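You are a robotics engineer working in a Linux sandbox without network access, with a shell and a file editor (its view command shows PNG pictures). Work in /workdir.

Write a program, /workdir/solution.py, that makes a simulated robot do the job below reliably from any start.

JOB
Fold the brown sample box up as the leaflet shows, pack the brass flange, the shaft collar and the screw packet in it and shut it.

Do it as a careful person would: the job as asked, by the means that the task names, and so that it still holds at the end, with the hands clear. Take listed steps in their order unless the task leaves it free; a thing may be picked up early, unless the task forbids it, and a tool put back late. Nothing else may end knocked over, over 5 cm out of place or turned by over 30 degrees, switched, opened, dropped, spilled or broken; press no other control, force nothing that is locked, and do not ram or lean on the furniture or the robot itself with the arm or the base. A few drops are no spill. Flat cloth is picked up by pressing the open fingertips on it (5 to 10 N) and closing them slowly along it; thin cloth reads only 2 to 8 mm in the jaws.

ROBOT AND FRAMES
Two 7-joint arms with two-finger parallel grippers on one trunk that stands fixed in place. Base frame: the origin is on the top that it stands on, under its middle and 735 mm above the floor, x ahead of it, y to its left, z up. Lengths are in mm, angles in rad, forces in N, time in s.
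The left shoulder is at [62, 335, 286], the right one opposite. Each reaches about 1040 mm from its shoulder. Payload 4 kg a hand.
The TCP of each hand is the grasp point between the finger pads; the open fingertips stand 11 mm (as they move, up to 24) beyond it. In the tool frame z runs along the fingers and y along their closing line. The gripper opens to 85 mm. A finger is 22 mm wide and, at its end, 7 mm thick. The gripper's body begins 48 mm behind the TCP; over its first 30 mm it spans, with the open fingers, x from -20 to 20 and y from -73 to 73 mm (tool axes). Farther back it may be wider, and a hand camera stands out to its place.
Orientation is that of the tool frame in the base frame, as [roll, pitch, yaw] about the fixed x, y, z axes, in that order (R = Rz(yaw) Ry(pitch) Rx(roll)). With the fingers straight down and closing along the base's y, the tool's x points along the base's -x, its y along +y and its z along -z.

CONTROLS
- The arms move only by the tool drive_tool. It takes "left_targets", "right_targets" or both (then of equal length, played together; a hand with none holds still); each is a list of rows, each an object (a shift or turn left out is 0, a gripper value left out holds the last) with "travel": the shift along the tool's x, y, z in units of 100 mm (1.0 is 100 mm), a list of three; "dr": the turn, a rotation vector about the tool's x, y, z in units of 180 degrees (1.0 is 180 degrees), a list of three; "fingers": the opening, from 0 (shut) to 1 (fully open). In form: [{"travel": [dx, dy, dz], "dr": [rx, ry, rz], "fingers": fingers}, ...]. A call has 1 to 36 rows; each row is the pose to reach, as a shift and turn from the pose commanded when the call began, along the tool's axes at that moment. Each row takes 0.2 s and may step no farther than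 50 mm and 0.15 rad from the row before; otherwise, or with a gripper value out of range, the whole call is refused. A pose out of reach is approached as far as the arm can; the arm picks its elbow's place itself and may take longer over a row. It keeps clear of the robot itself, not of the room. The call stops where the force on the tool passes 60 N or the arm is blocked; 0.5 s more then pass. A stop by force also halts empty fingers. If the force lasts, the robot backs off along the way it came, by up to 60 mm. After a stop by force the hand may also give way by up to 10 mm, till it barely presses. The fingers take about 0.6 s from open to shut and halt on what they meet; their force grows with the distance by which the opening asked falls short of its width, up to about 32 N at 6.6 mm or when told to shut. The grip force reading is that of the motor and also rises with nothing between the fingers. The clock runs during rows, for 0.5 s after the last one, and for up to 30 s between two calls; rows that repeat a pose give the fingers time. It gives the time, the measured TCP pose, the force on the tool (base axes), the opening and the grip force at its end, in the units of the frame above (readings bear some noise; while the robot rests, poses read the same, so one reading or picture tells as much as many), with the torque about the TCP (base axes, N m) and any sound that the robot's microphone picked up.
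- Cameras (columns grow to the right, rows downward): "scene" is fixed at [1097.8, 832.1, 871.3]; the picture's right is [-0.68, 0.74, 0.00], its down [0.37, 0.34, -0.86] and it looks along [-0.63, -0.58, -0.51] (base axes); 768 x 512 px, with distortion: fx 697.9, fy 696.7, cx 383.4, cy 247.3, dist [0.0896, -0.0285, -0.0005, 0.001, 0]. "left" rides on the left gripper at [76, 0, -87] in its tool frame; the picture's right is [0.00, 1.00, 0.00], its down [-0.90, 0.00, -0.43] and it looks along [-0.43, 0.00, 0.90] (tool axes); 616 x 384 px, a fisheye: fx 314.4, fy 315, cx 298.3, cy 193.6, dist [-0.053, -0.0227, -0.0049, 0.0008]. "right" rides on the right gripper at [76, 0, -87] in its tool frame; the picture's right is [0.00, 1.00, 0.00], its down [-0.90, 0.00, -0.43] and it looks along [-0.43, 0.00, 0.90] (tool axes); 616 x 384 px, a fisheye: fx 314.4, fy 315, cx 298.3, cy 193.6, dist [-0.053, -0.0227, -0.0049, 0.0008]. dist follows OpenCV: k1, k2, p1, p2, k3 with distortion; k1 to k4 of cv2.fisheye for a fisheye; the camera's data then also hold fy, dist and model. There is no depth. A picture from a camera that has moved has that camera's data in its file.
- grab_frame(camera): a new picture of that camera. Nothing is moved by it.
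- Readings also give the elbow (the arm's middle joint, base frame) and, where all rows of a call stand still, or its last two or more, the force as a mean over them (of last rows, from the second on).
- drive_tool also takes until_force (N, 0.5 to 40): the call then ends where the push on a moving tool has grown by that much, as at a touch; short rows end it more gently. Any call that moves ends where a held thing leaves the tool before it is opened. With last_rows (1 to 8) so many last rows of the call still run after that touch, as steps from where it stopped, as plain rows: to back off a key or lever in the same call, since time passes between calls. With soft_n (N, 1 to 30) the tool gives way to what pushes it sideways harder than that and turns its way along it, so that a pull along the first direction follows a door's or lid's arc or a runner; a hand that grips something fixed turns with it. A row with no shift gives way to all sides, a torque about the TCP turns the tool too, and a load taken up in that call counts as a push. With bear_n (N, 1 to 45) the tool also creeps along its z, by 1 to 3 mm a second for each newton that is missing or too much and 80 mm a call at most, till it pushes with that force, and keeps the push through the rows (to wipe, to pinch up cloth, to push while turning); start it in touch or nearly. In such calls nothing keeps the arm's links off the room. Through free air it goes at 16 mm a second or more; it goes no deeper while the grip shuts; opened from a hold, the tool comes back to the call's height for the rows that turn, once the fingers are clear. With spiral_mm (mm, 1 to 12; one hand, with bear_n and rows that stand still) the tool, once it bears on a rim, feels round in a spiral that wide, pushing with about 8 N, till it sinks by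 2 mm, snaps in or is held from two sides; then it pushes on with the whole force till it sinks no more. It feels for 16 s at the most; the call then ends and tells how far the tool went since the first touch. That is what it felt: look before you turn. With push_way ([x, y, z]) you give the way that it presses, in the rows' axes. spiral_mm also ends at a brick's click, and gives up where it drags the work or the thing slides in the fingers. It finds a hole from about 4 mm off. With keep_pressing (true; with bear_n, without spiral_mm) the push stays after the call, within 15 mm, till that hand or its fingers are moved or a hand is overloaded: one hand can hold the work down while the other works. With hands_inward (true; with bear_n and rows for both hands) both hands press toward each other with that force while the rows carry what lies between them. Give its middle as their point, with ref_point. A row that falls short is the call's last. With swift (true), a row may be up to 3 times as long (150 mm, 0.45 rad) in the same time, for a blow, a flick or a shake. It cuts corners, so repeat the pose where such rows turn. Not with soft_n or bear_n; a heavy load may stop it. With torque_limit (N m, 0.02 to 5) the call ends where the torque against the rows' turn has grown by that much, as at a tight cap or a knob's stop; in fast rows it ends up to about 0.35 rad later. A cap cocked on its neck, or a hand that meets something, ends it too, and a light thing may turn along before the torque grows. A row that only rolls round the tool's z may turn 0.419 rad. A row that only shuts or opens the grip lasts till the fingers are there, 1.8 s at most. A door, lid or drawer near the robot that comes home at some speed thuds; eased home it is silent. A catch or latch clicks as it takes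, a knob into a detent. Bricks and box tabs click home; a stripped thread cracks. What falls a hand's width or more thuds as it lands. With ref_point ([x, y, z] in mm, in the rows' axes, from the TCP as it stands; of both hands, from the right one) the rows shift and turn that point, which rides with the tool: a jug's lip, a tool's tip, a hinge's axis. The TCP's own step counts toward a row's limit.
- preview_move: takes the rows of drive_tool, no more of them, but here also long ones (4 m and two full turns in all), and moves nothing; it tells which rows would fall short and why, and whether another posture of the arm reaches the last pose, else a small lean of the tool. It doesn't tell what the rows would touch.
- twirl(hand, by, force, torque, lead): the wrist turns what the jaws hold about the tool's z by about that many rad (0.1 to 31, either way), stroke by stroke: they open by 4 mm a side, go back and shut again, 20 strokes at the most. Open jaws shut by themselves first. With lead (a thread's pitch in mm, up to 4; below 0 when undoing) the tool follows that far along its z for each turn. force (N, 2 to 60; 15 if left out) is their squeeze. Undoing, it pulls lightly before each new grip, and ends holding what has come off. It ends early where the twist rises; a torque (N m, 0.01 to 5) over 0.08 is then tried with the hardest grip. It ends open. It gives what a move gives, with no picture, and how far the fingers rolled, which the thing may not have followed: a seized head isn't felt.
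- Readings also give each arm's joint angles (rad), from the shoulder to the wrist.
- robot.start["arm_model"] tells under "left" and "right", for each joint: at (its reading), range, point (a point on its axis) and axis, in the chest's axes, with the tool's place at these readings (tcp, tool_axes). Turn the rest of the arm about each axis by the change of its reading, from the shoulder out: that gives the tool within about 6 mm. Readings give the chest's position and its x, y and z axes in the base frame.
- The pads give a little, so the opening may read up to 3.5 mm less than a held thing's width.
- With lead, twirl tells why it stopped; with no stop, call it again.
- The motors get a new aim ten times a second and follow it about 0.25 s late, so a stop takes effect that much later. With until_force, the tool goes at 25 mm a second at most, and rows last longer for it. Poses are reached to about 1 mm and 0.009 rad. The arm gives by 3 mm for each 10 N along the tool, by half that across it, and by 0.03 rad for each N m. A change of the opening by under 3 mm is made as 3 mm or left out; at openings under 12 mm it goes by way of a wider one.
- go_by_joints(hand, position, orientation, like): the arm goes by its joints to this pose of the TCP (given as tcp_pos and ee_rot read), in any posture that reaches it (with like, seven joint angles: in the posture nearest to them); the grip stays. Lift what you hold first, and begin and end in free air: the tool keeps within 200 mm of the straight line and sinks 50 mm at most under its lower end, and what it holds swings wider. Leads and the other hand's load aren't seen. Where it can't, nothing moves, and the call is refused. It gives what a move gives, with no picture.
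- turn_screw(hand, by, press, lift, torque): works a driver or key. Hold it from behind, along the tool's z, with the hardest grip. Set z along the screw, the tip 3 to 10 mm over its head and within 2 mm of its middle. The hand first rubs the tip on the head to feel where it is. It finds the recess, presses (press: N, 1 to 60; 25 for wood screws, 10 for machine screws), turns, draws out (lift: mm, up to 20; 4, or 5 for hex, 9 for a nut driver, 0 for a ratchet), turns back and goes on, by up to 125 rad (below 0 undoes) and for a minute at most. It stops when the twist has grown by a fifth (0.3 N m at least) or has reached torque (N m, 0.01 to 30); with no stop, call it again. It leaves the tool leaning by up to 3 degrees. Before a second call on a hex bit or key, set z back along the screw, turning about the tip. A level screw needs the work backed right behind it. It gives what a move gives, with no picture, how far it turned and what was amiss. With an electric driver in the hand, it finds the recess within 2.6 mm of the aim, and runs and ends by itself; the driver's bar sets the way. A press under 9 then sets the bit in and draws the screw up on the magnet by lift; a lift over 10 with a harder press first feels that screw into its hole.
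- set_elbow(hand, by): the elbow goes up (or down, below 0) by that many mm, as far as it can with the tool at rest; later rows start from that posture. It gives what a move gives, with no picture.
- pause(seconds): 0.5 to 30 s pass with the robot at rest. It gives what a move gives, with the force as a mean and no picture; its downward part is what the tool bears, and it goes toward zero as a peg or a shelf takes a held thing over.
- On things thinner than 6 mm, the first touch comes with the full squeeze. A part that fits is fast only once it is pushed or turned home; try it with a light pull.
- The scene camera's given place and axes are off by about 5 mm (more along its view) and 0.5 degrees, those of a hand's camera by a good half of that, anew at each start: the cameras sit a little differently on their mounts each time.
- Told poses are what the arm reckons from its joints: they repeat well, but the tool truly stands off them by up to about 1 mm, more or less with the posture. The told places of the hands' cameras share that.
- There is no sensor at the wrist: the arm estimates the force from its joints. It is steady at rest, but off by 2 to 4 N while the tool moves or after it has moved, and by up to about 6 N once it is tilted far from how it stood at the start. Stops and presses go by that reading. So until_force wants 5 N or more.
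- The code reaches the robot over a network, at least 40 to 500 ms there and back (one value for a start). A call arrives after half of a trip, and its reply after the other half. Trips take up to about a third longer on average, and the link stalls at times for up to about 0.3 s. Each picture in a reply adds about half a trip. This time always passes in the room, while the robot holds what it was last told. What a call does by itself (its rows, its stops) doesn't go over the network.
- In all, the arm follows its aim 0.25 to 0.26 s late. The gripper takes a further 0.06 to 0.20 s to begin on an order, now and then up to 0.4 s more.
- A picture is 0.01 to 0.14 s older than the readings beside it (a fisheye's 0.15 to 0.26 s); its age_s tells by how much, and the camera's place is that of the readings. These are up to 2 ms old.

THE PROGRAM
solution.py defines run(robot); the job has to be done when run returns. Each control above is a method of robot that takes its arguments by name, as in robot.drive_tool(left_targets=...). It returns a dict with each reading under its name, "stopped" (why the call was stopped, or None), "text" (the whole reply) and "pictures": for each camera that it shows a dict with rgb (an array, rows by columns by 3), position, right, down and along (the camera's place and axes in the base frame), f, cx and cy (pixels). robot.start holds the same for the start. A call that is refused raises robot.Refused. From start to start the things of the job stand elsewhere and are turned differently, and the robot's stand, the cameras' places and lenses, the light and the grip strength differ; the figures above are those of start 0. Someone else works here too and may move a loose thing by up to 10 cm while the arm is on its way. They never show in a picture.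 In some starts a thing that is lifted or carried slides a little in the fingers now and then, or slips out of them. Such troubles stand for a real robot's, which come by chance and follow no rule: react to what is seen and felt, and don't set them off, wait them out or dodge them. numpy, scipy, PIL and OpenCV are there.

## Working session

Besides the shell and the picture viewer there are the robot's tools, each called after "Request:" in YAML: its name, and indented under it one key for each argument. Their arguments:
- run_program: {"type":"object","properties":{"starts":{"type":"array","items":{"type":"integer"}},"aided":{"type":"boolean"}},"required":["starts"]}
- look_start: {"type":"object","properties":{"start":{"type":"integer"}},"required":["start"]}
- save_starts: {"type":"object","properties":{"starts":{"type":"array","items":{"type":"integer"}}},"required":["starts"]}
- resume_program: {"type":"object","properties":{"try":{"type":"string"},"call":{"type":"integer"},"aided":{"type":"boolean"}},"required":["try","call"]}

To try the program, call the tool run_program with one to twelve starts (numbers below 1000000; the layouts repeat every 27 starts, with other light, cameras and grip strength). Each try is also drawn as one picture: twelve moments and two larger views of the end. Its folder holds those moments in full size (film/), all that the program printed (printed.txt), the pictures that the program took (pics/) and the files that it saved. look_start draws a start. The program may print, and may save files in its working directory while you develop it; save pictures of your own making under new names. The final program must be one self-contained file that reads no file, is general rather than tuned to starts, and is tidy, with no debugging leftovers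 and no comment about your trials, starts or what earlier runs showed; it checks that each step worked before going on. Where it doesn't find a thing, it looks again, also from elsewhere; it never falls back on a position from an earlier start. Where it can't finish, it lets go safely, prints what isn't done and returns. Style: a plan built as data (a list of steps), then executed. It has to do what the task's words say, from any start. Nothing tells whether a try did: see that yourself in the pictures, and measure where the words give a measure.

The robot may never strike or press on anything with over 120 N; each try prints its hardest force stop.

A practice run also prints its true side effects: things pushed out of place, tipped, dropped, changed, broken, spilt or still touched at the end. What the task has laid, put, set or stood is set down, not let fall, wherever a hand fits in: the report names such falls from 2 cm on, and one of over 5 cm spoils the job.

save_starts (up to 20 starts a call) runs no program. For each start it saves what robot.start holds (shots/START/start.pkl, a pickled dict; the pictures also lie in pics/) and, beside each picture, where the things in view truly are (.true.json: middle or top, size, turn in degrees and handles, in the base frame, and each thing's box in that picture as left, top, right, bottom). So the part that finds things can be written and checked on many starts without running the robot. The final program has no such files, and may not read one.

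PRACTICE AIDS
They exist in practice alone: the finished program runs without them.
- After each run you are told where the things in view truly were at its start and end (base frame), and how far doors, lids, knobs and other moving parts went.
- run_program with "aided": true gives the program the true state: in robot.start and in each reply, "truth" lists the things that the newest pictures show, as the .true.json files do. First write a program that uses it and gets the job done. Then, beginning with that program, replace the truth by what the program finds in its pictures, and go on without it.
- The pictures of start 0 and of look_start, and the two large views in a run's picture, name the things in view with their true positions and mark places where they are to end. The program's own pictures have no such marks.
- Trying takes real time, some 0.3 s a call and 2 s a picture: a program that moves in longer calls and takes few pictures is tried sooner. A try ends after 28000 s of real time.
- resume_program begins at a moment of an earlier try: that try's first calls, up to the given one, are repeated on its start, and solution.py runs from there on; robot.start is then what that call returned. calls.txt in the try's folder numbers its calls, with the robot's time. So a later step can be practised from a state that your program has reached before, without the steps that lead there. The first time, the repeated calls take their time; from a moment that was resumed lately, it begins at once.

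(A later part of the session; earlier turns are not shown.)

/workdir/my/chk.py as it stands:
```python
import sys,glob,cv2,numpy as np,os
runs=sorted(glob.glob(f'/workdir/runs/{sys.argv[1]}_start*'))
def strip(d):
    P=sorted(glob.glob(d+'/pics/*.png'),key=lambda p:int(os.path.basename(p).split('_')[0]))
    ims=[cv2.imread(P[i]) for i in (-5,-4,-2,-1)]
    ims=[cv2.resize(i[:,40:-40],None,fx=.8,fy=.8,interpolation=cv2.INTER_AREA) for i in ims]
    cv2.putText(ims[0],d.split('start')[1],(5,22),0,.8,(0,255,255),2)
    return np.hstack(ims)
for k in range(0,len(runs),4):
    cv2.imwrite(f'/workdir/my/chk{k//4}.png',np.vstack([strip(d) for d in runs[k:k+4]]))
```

```bash
cd /workdir; cat src/f_room.py src/g_plan.py
```

```text
# ---------------------------------------------------------------------------------- the room

CELL = 5
FREE_AIR = 80.0  # fingertips this high bear on nothing, so the hand is where it was told to be
REARMOST, FARTHEST = -230.0, 500.0  # the hands stay between these, as a wall may stand beyond either
TALLEST = 275.0  # no thing on the table is taller


def disc(diameter):
    return cv2.getStructuringElement(cv2.MORPH_ELLIPSE, (diameter // CELL | 1,) * 2)


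def distance_to(mask):
    """Distance from each cell to the masked ones, below 0 within them."""
    if not mask.any():
        return np.full(mask.shape, 999.0)
    return (ndimage.distance_transform_edt(mask == 0) - ndimage.distance_transform_edt(mask)) * CELL


class Room:
    """The table, the robot's fixed parts and whatever stands tall, as maps of distances."""

    def __init__(self):
        self.cells = at_height(table_cells(CELL), 0)
        self.heights = np.arange(0, 500, CELL, dtype="f4")
        self.table = self.tall = np.full(self.cells.shape[:2], 999.0)
        ahead = (self.cells[..., :1] + 0 * self.heights).astype("f4")
        self.field = np.minimum(FARTHEST - ahead, ahead - REARMOST)
        for *centre, radius in ROBOT:
            level = (norm(self.cells[..., :2] - centre[:2])[..., None]**2).astype("f4")
            np.minimum(self.field, np.sqrt(level + (self.heights - centre[2])**2) - radius, out=self.field)

    def learn(self, views, blank):
        """Map the table round the flat blank. What hides much of it from every side stands tall."""
        def well_filled(counts):
            full = counts > 0.3 * counts.max()
            return np.logical_or.accumulate(full) & np.logical_or.accumulate(full[::-1])[::-1]

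        plain = [is_plain_table(view.colours(self.cells)).astype("u1") for view in views]
        seen = np.max([cv2.morphologyEx(mask, cv2.MORPH_OPEN, disc(25)) for mask in plain], 0)
        bare = seen | cv2.morphologyEx(self.mask(box_points({}), [blank]), cv2.MORPH_CLOSE, disc(130))
        labels = ndimage.label(bare)[0]
        top = seen & (labels == self.read(labels, placed([(0, 0, 0)], blank)))
        rectangle = np.outer(well_filled(top.sum(1)), well_filled(top.sum(0)))  # leaves out glare on the floor
        hull = cv2.convexHull(np.argwhere(top & rectangle)[:, ::-1].astype("i4"))
        self.table = -distance_to(cv2.fillConvexPoly(np.zeros_like(seen), hull, 1))
        hidden = (1 - bare) & rectangle & (self.field[..., 0] > 25)
        self.tall = distance_to(hidden & (distance_to(cv2.morphologyEx(hidden, cv2.MORPH_OPEN, disc(90))) < 20))
        beside, above = self.tall[..., None].astype("f4"), self.heights - TALLEST
        self.field = np.minimum(self.field, np.maximum(beside, above))
        self.tall = np.minimum(self.tall, FARTHEST - self.cells[..., 0])

    def index(self, points, shape):
        corner = self.cells[0, 0]
        return tuple(np.clip(((points[..., k] - corner[k]) / CELL + 0.5).astype(int), 0, size - 1)
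                     for k, size in enumerate(shape))

    def read(self, chart, points):
        return chart[self.index(points, chart.shape)]

    def mask(self, points, places):
        """The cells that these box-frame points cover at any of the places."""
        mask = np.zeros(self.cells.shape[:2], "u1")
        mask[self.index(placed(points, places), mask.shape)] = 1
        return mask

    def margin(self, hand, poses, places):
        """For each place: the least leeway of the hand at these poses, in reach and in the room."""
        frames = thinned(np.array([np.r_[wrist_of(p), 150 * p.R[:, 0], 150 * p.R[:, 2]] for p in poses]), 24)
        balls = thinned(np.vstack([hand_balls(pose) for pose in poses]), 14)
        wrists, turns = placed(frames[:, :3], places), places * (0, 0, 1)
        margin = reach_margin(hand, wrists, placed(frames[:, 3:6] / 150, turns),
                              placed(frames[:, 6:] / 150, turns)).min(1)
        for some in (balls[first::4] for first in range(4)):
            live = margin > -20
            gaps = self.read(self.field, placed(some[:, :3], places[live])) - some[:, 3]
            margin[live] = np.minimum(margin[live], gaps.min(1))
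        along = forearm_of(hand, wrists[live])[0]
        gaps = [self.read(self.field, wrists[live] - along * back).min(1) - LINK for back in (80, 160, 240)]
        margin[live] = np.min([margin[live], *gaps], 0)
        return margin


def thinned(rows, spacing):
    """One row of each cluster of rows that lie within about spacing of each other."""
    return rows[np.unique((rows / spacing).round(), axis=0, return_index=True)[1]]


# ------------------------------------------------------------------------------------ moving

REACH, ROOM, EDGE, THINGS, ARM = range(5)  # the kinds of leeway
AT_EASE = {hand: upright(hand, 35 * SIDE[hand], OVERHEAD, 35 * SIDE[hand]) for hand in HANDS}


class Arms:
    """Moves the hands and keeps track of what they were last told."""

    def __init__(self, robot, room):
        self.robot, self.room, self.reply = robot, room, robot.start
        self.told = {hand: self.measured(hand) for hand in HANDS}
        self.dice, self.clicks = np.random.default_rng(0), 0
        self.things = np.array([(0, 0, -999.0, 0)])  # balls over the box and the items
        self.load = {hand: np.zeros((0, 4)) for hand in HANDS}  # balls over what it holds, tool frame

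    def measured(self, hand):
        axes = Rotation.from_euler("xyz", self.reply[hand + "_ee_rot"]).as_matrix()
        gap = float(np.clip(self.reply[hand + "_opening"], 0, 85))
        return Pose(np.array(self.reply[hand + "_tcp_pos"], float), axes, gap)

    def call(self, control, **arguments):
        try:
            self.reply = getattr(self.robot, control)(**arguments)
        except self.robot.Refused as refusal:
            raise Trouble(f"{control} was refused: {refusal}")
        self.clicks += "".join(re.findall("heard.*", self.reply["text"])).count("click")

    def move(self, hand, poses, step=46.0, **options):
        """Straight lines through the poses, in rows of at most step mm."""
        rows, last = [], self.told[hand]
        for pose in poses:
            spin = Rotation.from_matrix(last.R.T @ pose.R).as_rotvec(degrees=True)
            count = int(np.ceil(max(norm(pose.p - last.p) / step, norm(spin) / 8.5, 1) - 1e-6))
            for part in np.arange(1, count + 1) / count:
                rows.append(Pose(last.p + (pose.p - last.p) * part, last.R @ turn(spin * part), pose.gap))
            last = pose
        if rows:
            self.move(hand, rows[self.drive(hand, rows[:36], options):], step, **options)

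    def drive(self, hand, rows, options):
        """One call; gives the number of rows done. Card that slides out of the fingers is no fault."""
        start = self.told[hand]
        targets = [{"travel": (start.R.T @ (row.p - start.p) / 100).tolist(),
                    "dr": (Rotation.from_matrix(start.R.T @ row.R).as_rotvec() / np.pi).tolist(),
                    "fingers": float(np.clip(row.gap / 85, 0, 1))} for row in rows]
        self.call("drive_tool", **{hand + "_targets": targets}, **options)
        reached, stopped = self.measured(hand)._replace(gap=rows[-1].gap), self.reply["stopped"]
        drifted = tip_of(rows[-1])[2] > FREE_AIR and norm(reached.p - rows[-1].p) > 1
        astray = stopped or drifted or "bear_n" in options or "short by" in self.reply["text"]
        self.told[hand] = reached if astray else rows[-1]
        if stopped and "left the tool" in stopped and not len(self.load[hand]):
            return int(re.search(r"row (\d+)", stopped)[1]) - 1
        if stopped and "until_force" not in options:
            raise Trouble(f"the {hand} hand was stopped: {stopped}")
        return len(rows)

    def grip(self, hand, gap):
        self.move(hand, [self.told[hand]._replace(gap=gap)])
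        return self.reply[hand + "_opening"]

    def press(self, hand, force):
        """Bear straight down and keep that push until this hand is moved."""
        pose = self.told[hand]
        self.move(hand, [pose] * 6, bear_n=force, keep_pressing=True, push_way=(pose.R.T @ -UP).tolist())

    def lower(self, hand, depth):
        """Lower the load by depth, or until it touches."""
        self.move(hand, [raised(self.told[hand], -depth)], step=4, until_force=12)

    def set_down(self, hand, depth):
        self.lower(hand, depth)
        self.load[hand] = np.zeros((0, 4))
        self.move(hand, [self.told[hand]._replace(gap=min(self.measured(hand).gap + 9, 85))] * 3)

    def wait(self, seconds):
        self.call("pause", seconds=seconds)

    def picture(self, camera):
        return self.robot.grab_frame(camera=camera)["pictures"][camera]

    def balls(self, hand, pose=None, load=None):
        pose, load = pose or self.told[hand], self.load[hand] if load is None else load
        return np.r_[arm_balls(hand, pose), np.c_[pose.p + load[:, :3] @ pose.R.T, load[:, 3]]]

    def leeway(self, hand, poses, load=None):
        """Least distances along the poses, one for each kind of leeway; only a load minds the table's edge."""
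        load = self.load[hand] if load is None else load
        balls = np.vstack([self.balls(hand, pose, load) for pose in poses])
        frames = np.array([(wrist_of(pose), pose.R[:, 0], pose.R[:, 2]) for pose in poses])
        low = balls[balls[:, 2] <= max(balls[:, 2].min(), self.things[:, 2].max() + 60)]
        off_base = balls[norm(balls[:, :2] - SHOULDER[hand][:2]) > 130 * (balls[:, 3] == LINK)]
        edge = self.room.read(self.room.table, np.array([tip_of(pose) for pose in poses])).min() - 15
        return np.array([reach_margin(hand, *frames.swapaxes(0, 1)).min(),
                         (self.room.read(self.room.field, off_base) - off_base[:, 3]).min(),
                         edge if len(load) else 999,
                         ball_gap(low, self.things), ball_gap(balls, self.balls(OTHER[hand]))])

    def route(self, hand, start, goals, edge=8, things=10):
        """Poses to one of the goals that are as clear of everything as the ends are, or None.

        Where the straight way is barred, trees of paths grow from both ends until they meet.
        """
        needed = np.min([self.leeway(hand, [start]), self.leeway(hand, goals), (6, 12, edge, things, 20)], 0) - 2
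        if self.leeway(hand, goals)[ARM] < -5:
            return None

        def clear(first, poses):
            return (self.leeway(hand, with_halves(first, poses)) >= needed).all()

        def grow(tree, target, most=None):
            offsets = (np.array([numbers for numbers, _ in tree]) - posture(hand, target)) * (1, 1, 1, 2, 4, 4)
            path = tree[np.argmin(norm(offsets))][1]
            for pose in glide(hand, path[-1], target)[:most]:
                if not clear(path[-1], [pose]):
                    break
                path = path + [pose]
                tree.append((posture(hand, pose), path))
            return path

        def straightened(path):
            cuts = ((k, glide(hand, path[0], path[k])) for k in range(len(path) - 1, 0, -1))
            k, poses = next((k, poses) for k, poses in cuts if k == 1 or clear(path[0], poses))
            return poses + (straightened(path[k:]) if k < len(path) - 1 else [])

        def first_clear(ways):
            return next((poses for poses in ways if clear(start, poses)), None)

        straight = first_clear(glide(hand, start, goal) for goal in goals[:20])
        if straight:
            return straight
        ahead, back = ([(posture(hand, pose), [pose]) for pose in roots] for roots in ([start], goals))
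        for count, numbers in enumerate(self.postures(hand, start, goals[0])):
            first, second = (ahead, back) if count % 2 else (back, ahead)
            there = grow(first, posed(hand, numbers, goals[0].gap), 3)
            met = grow(second, there[-1])
            if met[-1] is there[-1]:
                path = there + met[-2::-1]
                return straightened(path if first is ahead else path[::-1])
        detours = [over_the_top(hand, start, goal, roll) for goal, roll in product(goals[:20], (None, 90, -90))]
        return first_clear(sorted(detours, key=len))

    def postures(self, hand, start, goal):
        """Random postures to steer by. A load stays low for as long as there is hope."""
        lowest = min(start.p[2], goal.p[2])
        numbers = self.dice.uniform((-250, -650, lowest, -150, -35, -35),
                                    (500, 650, OVERHEAD + 20, 150, 35, 35), (1000, 6))
        if len(self.load[hand]):
            numbers[:200, 4:] = posture(hand, goal)[4:]
            numbers[:700, 2] = lowest + np.repeat((0, 12, 30), (200, 300, 200))
        return numbers

    def way_to(self, hand, start, goal, things=10):
        """A route; if need be with the other hand out of the way, and beyond the table's edge."""
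        route = self.route(hand, start, [goal], things=things)
        if not route:
            self.retire()
            route = self.route(hand, start if len(self.load[hand]) else self.told[hand], [goal], -200, things)
        if not route:
            raise Trouble(f"no free way for the {hand} hand")
        return route

    def travel(self, hand, goal):
        """Through free air to goal. The other hand steps aside if it is in the way."""
        self.make_room(hand, [goal], 0)
        direct = glide(hand, self.told[hand], goal)
        if self.leeway(hand, direct)[ARM] < -60:
            self.make_room(hand, direct, 20)
        self.move(hand, self.way_to(hand, self.told[hand], goal))
        self.raise_elbow(hand)

    def arrive(self, hand, goal):
        self.travel(hand, goal)
        if norm(self.told[hand].p - goal.p) > 8:
            raise Trouble(f"the {hand} hand fell short")

    def make_room(self, hand, poses, gap):
        """Take the other hand aside if it is nearer than gap to these poses of this one."""
        other, busy = OTHER[hand], np.vstack([self.balls(hand, pose) for pose in poses])
        now = self.told[other]
        if ball_gap(busy, self.balls(other)) >= gap:
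            return
        rests = [upright(other, bearing * SIDE[other], z, np.clip(roll_of(other, now), -90, 90), radius)
                 for bearing, z, radius in product(range(-40, 61, 20), (150, OVERHEAD), (290, 380))]
        rests = [rest._replace(gap=now.gap) for rest in rests if self.leeway(other, [rest]).min() > 10]
        gaps = np.array([ball_gap(busy, self.balls(other, rest)) for rest in rests])
        rests = [rest for rest, apart in zip(rests, gaps) if apart >= min(gap + 60, gaps.max())]
        route = rests and self.route(other, now, sorted(rests, key=lambda rest: norm(rest.p - now.p)))
        self.move(other, route or [])

    def retire(self):
        """Take the empty hands high up to their own sides; whichever is free to go goes first."""
        for hand in HANDS * 2:
            if not len(self.load[hand]) and norm(self.told[hand].p - AT_EASE[hand].p) > 20:
                self.move(hand, self.route(hand, self.told[hand], [AT_EASE[hand]]) or [])

    def raise_elbow(self, hand):
        """The arm picks its elbow's place itself; bring it back to where the routes assume it."""
        wrist = wrist_of(self.told[hand])
        for _ in range(3):
            if norm(wrist - FOREARM * forearm_of(hand, wrist)[0] - self.reply[hand + "_elbow"]) > 45:
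                self.call("set_elbow", hand=hand, by=300)

    def unfold(self, hand):
        """From the start posture to the one that all strokes assume: elbow up and leaning forward."""
        pose = self.told[hand]
        self.move(hand, [raised(pose, max(0, OVERHEAD - pose.p[2]))])
        self.travel(hand, upright(hand, bearing_of(hand, pose), OVERHEAD, roll_of(hand, pose)))
        self.travel(hand, AT_EASE[hand])
        joints = self.reply[hand + "_joint angles"]
        if joints[1] < 0 or abs(joints[2]) > 0.3:
            self.call("go_by_joints", hand=hand, position=self.reply[hand + "_tcp_pos"],
                      orientation=self.reply[hand + "_ee_rot"], like=[-0.6, 0.1, 0, 1.7, 0, 1.3, -0.6])
            self.told[hand] = self.measured(hand)


# ------------------------------------------------------------------- where the box should lie

LATTICE = grid(np.arange(80, 321, 20), np.arange(-180, 181, 20), np.arange(-180, 180, 10))
PLACES = LATTICE.reshape(-1, 3)
PINCH_COST = 500.0  # taking hold of the box counts as much as sliding it this far
STEPS = [step for step in product((-1, 0, 1), repeat=3) if step > (0, 0, 0)]
# no grip: the flat blank is dragged, or shoved round; steps: how it can go in the lattice; price: per mm
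Means = namedtuple("Means", "hand grip steps price")
Slide = namedtuple("Slide", "hand grip places")


def apart(a, b):
    """How far two places differ, about in mm at the box's rim."""
    return np.hypot(norm((a - b)[..., :2]), 2.5 * wrap((a - b)[..., 2]))


def nearest_place(place):
    return int(np.argmin(apart(PLACES, place)))


def shortfall(margin):
    """The cost of a margin: none when it is ample, steep when it is nearly or quite used up."""
    return 5 * np.maximum(16 - margin, 0)**2 + 3000 * (margin < 0)


def means_to_slide(angles):
    """Either hand may pinch an upright side wall, if there is one."""
    sides = [side for side in ("right", "left") if angles.get(side + " side")]
    pinches = [Means(hand, tip(-76 * SIDE[side], 0, 26, aim(camera)), STEPS, 1)
               for hand, side, camera in product(HANDS, sides, (90, -90))]
    drags, shoves = [step for step in STEPS if not step[2]], STEPS[:1]
    return pinches or [Means(None, None, drags, 5), Means(None, None, shoves, 12)]


def way_margins(room, ways, places):
    """For each way, each hand as the working one and each place: the least leeway of both arms."""
    known, margins = {}, np.zeros((len(ways), 2, len(places)))

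    def margin_of(hand, poses):
        key = hand, np.array([np.r_[pose.p, pose.R[:, 0]] for pose in poses]).tobytes()
        if key not in known:
            known[key] = room.margin(hand, poses, places)
        return known[key]

    def from_above(hand, poses, where):
        """Points over the upper arm, the forearm, the wrist and the hand's widest part."""
        wrists, housings = (placed(thinned(np.array(points), 70), where)[..., :2] for points in (
            [wrist_of(pose) for pose in poses], [pose.p + pose.R @ (70, 0, -153) for pose in poses]))
        upper, fore = (np.concatenate([SHOULDER[hand][:2] * (1 - part) + wrists * part for part in parts], 1)
                       for parts in ((0, 0.12), (0.55, 0.7, 0.85)))
        return upper, fore, wrists, housings

    for (i, way), (j, worker) in product(enumerate(ways), enumerate(HANDS)):
        roles = (worker, poses_of(way, "work")), (OTHER[worker], poses_of(way, "hold"))
        borne = [tip_of(stroke.poses[-1]) for stroke in way if stroke.press or stroke.dwell]
        margin = np.min([margin_of(*role) for role in roles]
                        + [room.read(room.table, placed(borne, places)).min(1) - 8], 0)
        live = margin > -20
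        arms = [from_above(*role, places[live]) for role in roles]
        for (upper, fore, _, _), (_, other_fore, wrists, housings) in arms, arms[::-1]:
            for a, b, least in ((fore, other_fore, 120), (fore, wrists, 100),
                                (upper, wrists, 100), (upper, housings, 100)):
                margin[live] = np.minimum(margin[live], norm(a[:, :, None] - b[:, None]).min((1, 2)) - least)
        margins[i, j] = margin
    return margins


def box_margin(room, angles, places):
    """How well the box lies at each place: on the table, and clear of all that stands there."""
    points = thinned(box_points(angles), 15)
    standing = placed(np.r_[points[points[:, 2] > 8], [(0, 0, 30)]], places)
    weight = placed([(0, 0, 0), (0, 50, 0)], places)
    return np.min([room.read(room.field, standing).min(1), room.read(room.table, weight).min(1) - 45,
                   room.read(room.tall, placed(points, places)).min(1)], 0)


class Planner:
    """Finds the places for all folds that need the least sliding, working back from the last fold."""

    def __init__(self, room, folds, place):
        self.room, self.costs, self.onward = room, {}, {}
        later = self.work_back(folds, range(2, len(folds)), np.zeros(len(PLACES)))
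        orders = folds, [folds[1], folds[0], *folds[2:]]  # either side wall may come first
        best = min(orders, key=lambda order: self.work_back(order, (0, 1), later)[nearest_place(place)])
        self.work_back(best, (0, 1), later)

    def work_back(self, folds, steps, cost):
        """The cost of each place before these folds, from that of each place after them."""
        self.folds, self.before = folds, [{}]
        for fold in folds:
            self.before.append({**self.before[-1], **fold.angles})
        for k in reversed(steps):
            key = k, folds[k].name
            if key not in self.costs:
                margin = self.fold_margins(k, PLACES).max((0, 1))
                near_edge = np.maximum(130 - self.room.read(self.room.table, PLACES), 0)
                self.costs[key] = shortfall(margin) * np.where(margin < 0, 100, 1) + near_edge
            cost = self.spread(k, cost + self.costs[key])
        return cost

    def fold_margins(self, k, places):
        """Like way_margins for fold k, with the leeway of the box itself."""
        stages = [part_way(*self.before[k:k + 2], part) for part in (0.3, 1)]
        lying = np.min([box_margin(self.room, angles, places) for angles in stages], 0)
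        margins = np.tile(lying, (len(self.folds[k].ways), 2, 1))
        live = lying > -20
        margins[..., live] = np.minimum(way_margins(self.room, self.folds[k].ways, places[live]), lying[live])
        return margins

    def spread(self, k, cost):
        """The cost of each place, if the box may first be slid from there to a cheaper one."""
        count, angles = len(PLACES), self.before[k]
        means = means_to_slide(angles)
        under_robot = self.room.read(self.room.field, placed(thinned(box_points(angles), 25), PLACES)).min(1)
        toll = 1 + shortfall(box_margin(self.room, angles, PLACES) + 6) / 100 + (under_robot < 0)
        nodes, goal = np.arange(count).reshape(LATTICE.shape[:3]), count * (len(means) + 1)
        edges = [(np.full(count, goal), np.arange(count), cost + 1)]
        for layer, (hand, grip, steps, rate) in enumerate(means, 1):
            margin = self.room.margin(hand, [grip._replace(gap=30)], PLACES) if grip else np.full(count, 99)
            free = np.flatnonzero(margin > 2)
            edges.append((free, free + layer * count, PINCH_COST / 2 + shortfall(margin[free]) / 4))
            for step in steps:
                other = np.roll(nodes, step, (0, 1, 2)).ravel()[free]
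                length = apart(PLACES[free], PLACES[other])
                ok = (margin[other] > 2) & (length < 40)
                price = length * np.maximum(toll[free], toll[other]) * rate
                edges.append((free[ok] + layer * count, other[ok] + layer * count, price[ok]))
        a, b, price = (np.concatenate(part) for part in zip(*edges))
        graph = sparse.csr_matrix((price, (a, b)), (goal + 1,) * 2)
        total, self.onward[k] = dijkstra(graph, directed=False, indices=goal, return_predecessors=True)
        return total[:count]

    def slides(self, k, place):
        """The slides that take the box from place to where fold k is best made."""
        node, slides, last_layer = nearest_place(place), [], 0
        while self.onward[k][node] >= 0:
            layer, spot = divmod(node, len(PLACES))
            if layer and not last_layer:
                slides.append(Slide(*means_to_slide(self.before[k])[layer - 1][:2], []))
            if layer:
                slides[-1].places.append(PLACES[spot])
            node, last_layer = self.onward[k][node], layer
        return slides

    def nudge(self, k, place):
        """A slide to the nearest of the places that were weighed."""
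        goal = PLACES[nearest_place(place)]
        best = max(means_to_slide(self.before[k]), key=lambda means: means.grip is None or self.room.margin(
            means.hand, [means.grip], np.array([place, goal])).min())
        return Slide(best.hand, best.grip, [goal])

    def swept(self, steps, place):
        """Distance of each table cell from all that box and fingers cover in these folds, and the last place."""
        mask = self.room.mask(box_points(self.before[steps.start], 12), [place])
        for k in steps:
            places = [place] + [spot for slide in self.slides(k, place) for spot in slide.places]
            place = places[-1]
            tips = np.array([tip_of(pose) for way in self.folds[k].ways for pose in poses_of(way, "work")])
            mask |= self.room.mask(box_points(self.before[k], 12), places)
            mask |= self.room.mask(tips[tips[:, 2] < 30], [place])
        return distance_to(cv2.morphologyEx(mask, cv2.MORPH_CLOSE, disc(130))), place
```

```bash
cd /workdir; python my/chk.py 095; cat runs/095_start157/printed.txt; echo; cat runs/095_start147/printed.txt; ls runs/095_start157; tail -30 runs/095_start157/calls.txt | cut -c1-200; cat my/t43.py; cat my/ld.py
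```

```text
Trying to pack the screw packet: the screw packet is not rightly in the fingers.
Trying to pack the screw packet: the screw packet is out of reach.
Trying to pack the screw packet: the screw packet is out of reach.
Trying to pack the screw packet: the screw packet is out of reach.
Trying to pack the screw packet: the screw packet is out of reach.
Trying to pack the screw packet: the screw packet is out of reach.
Trying to pack the screw packet: the screw packet is out of reach.
Trying to pack the screw packet: the screw packet is out of reach.
Not done: pack the screw packet; fold the right lid wing; fold the left lid wing; fold the lid flap; fold the lid's crease; fold the lid; take the hands away

Trying to pack the screw packet: the right hand was stopped: stopped in row 22 (right hand): the held thing left the tool; the commanded pose is now the measured one.
Trying to pack the screw packet: the screw packet is out of reach.
Trying to pack the screw packet: the screw packet is out of reach.
Trying to pack the screw packet: the screw packet is out of reach.
Trying to pack the screw packet: the screw packet is out of reach.
Trying to pack the screw packet: the screw packet is out of reach.
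Trying to pack the screw packet: the screw packet is out of reach.
Trying to pack the screw packet: the screw packet is out of reach.
Not done: pack the screw packet; fold the right lid wing; fold the left lid wing; fold the lid flap; fold the lid's crease; fold the lid; take the hands away
calls.txt
film
film.png
pics
printed.txt
solution.py
326 660.8 s grab_frame
327 662.4 s drive_tool
328 664.0 s drive_tool
329 664.1 s grab_frame
330 666.2 s drive_tool
331 667.0 s drive_tool
332 668.8 s drive_tool
333 670.2 s drive_tool
334 670.3 s grab_frame
335 672.2 s drive_tool
336 673.8 s drive_tool
337 673.9 s grab_frame
338 675.9 s drive_tool
339 676.7 s drive_tool
340 678.6 s drive_tool
341 680.6 s drive_tool
342 680.7 s grab_frame
343 682.8 s drive_tool
344 684.4 s drive_tool
345 684.5 s grab_frame
346 686.5 s drive_tool
347 687.3 s drive_tool
348 688.9 s drive_tool
349 691.0 s drive_tool
350 691.1 s grab_frame
351 693.0 s drive_tool
352 694.8 s drive_tool
353 694.9 s grab_frame
354 696.9 s drive_tool
355 697.7 s drive_tool
exec(open('/workdir/my/t5.py').read())
run='091_start120'
R=rec(run); room=Room(); room.learn([V(r) for r in R[:6]],R[6]['place'])
class Rb:
    start=pickle.load(open('/workdir/shots/12/start.pkl','rb'))
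j=Job(Rb); j.room.__dict__.update(room.__dict__); A=j.arms
r=R[86]; j.place,j.angles,j.items=r['place'],r['angles'],dict(r['items'])
name='screw packet'; item=ITEMS[name]; target=within(item.slot,j.place)
A.told=dict(AT_EASE)
def d(h,p): return f'{tip_of(p).astype(int)} b{bearing_of(h,p):.0f} r{norm((wrist_of(p)-SHOULDER[h])[:2]):.0f} roll{roll_of(h,p):.0f} lean{np.degrees(np.arccos(-p.R[2,2])):.0f}'
for yaw in (150,60):
    j.items[name]=np.array([130,-600,yaw])
    for g,src in j.picks(name,20,1):
        if j.reach_of(g,target[None])<=3: continue
        h=g.hand; A.load[h]=load_of(name,g)
        a=carried(raised(g.pose,OVER_WALL),src)._replace(gap=0.); b=carried(raised(g.pose,OVER_WALL),target)._replace(gap=0.)
        t=time.time(); ro=A.route(h,a,[b],-200,0)
        print(yaw,h,g.lean,src[2],d(h,a),A.leeway(h,[a]).astype(int),'->',d(h,b),A.leeway(h,[b]).astype(int),'effort',j.effort(g,np.array([src,target])).sum().round(),'route',ro and int(max(tip_of(p)[2] for p in ro)),'%.1f'%(time.time()-t))
        for rolled in (None,90,-90):
            w=over_the_top(h,a,b,rolled); print('    ',rolled,A.leeway(h,with_halves(a,w)).astype(int),[int(A.leeway(h,[p])[1]) for p in w])
        A.load[h]=np.zeros((0,4))
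img=np.dstack([(room.tall<0)*255,(room.table>0)*100,(room.field[...,4]<0)*255]).astype('u1')
cv2.imwrite('/workdir/my/a.png',cv2.resize(img[::-1,::-1],None,fx=3,fy=3,interpolation=0))
import sys,time,pickle,json,glob,os
sys.path.insert(0,'/workdir/my')
from cam import load
from top import things
from mont import mont
for f in sorted(glob.glob('/workdir/src/[a-h]_*.py')): exec(compile(open(f).read(),f,'exec'))
np.set_printoptions(precision=1,suppress=True,linewidth=170)
def survey(run):
    TT={}; M={c:np.zeros(6) for c in('left','right','scene')}
    return [View(c,p,M,TT,np.vstack([ROBOT]+[arm_balls(h,Pose(*told[h])) for h in HANDS])) for c,p,tr,told in pickle.load(open(f'/workdir/runs/{run}/survey.pkl','rb'))]
def rec(run):
    R=pickle.load(open(sorted(glob.glob(f'/workdir/runs/{run}*/rec.pkl'))[0],'rb')); T={}
    for r in R: r['tints']=r.get('tints') or T
    if R and R[0]['step'].startswith('find the'): [V(r) for r in R[:2]]
    return R
def V(r,M=None):
    v=View(r['camera'],dict(r['pic'],rgb=cv2.imdecode(r['jpg'],1)),M or r['mounts'],r['tints'],r['balls']); v.r=r; return v
def bgr(r): return cv2.imdecode(r['jpg'],1)[...,::-1].copy()
def tr(r): return {t['name'].replace('brown sample box ',''):t for t in r['truth']}
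```

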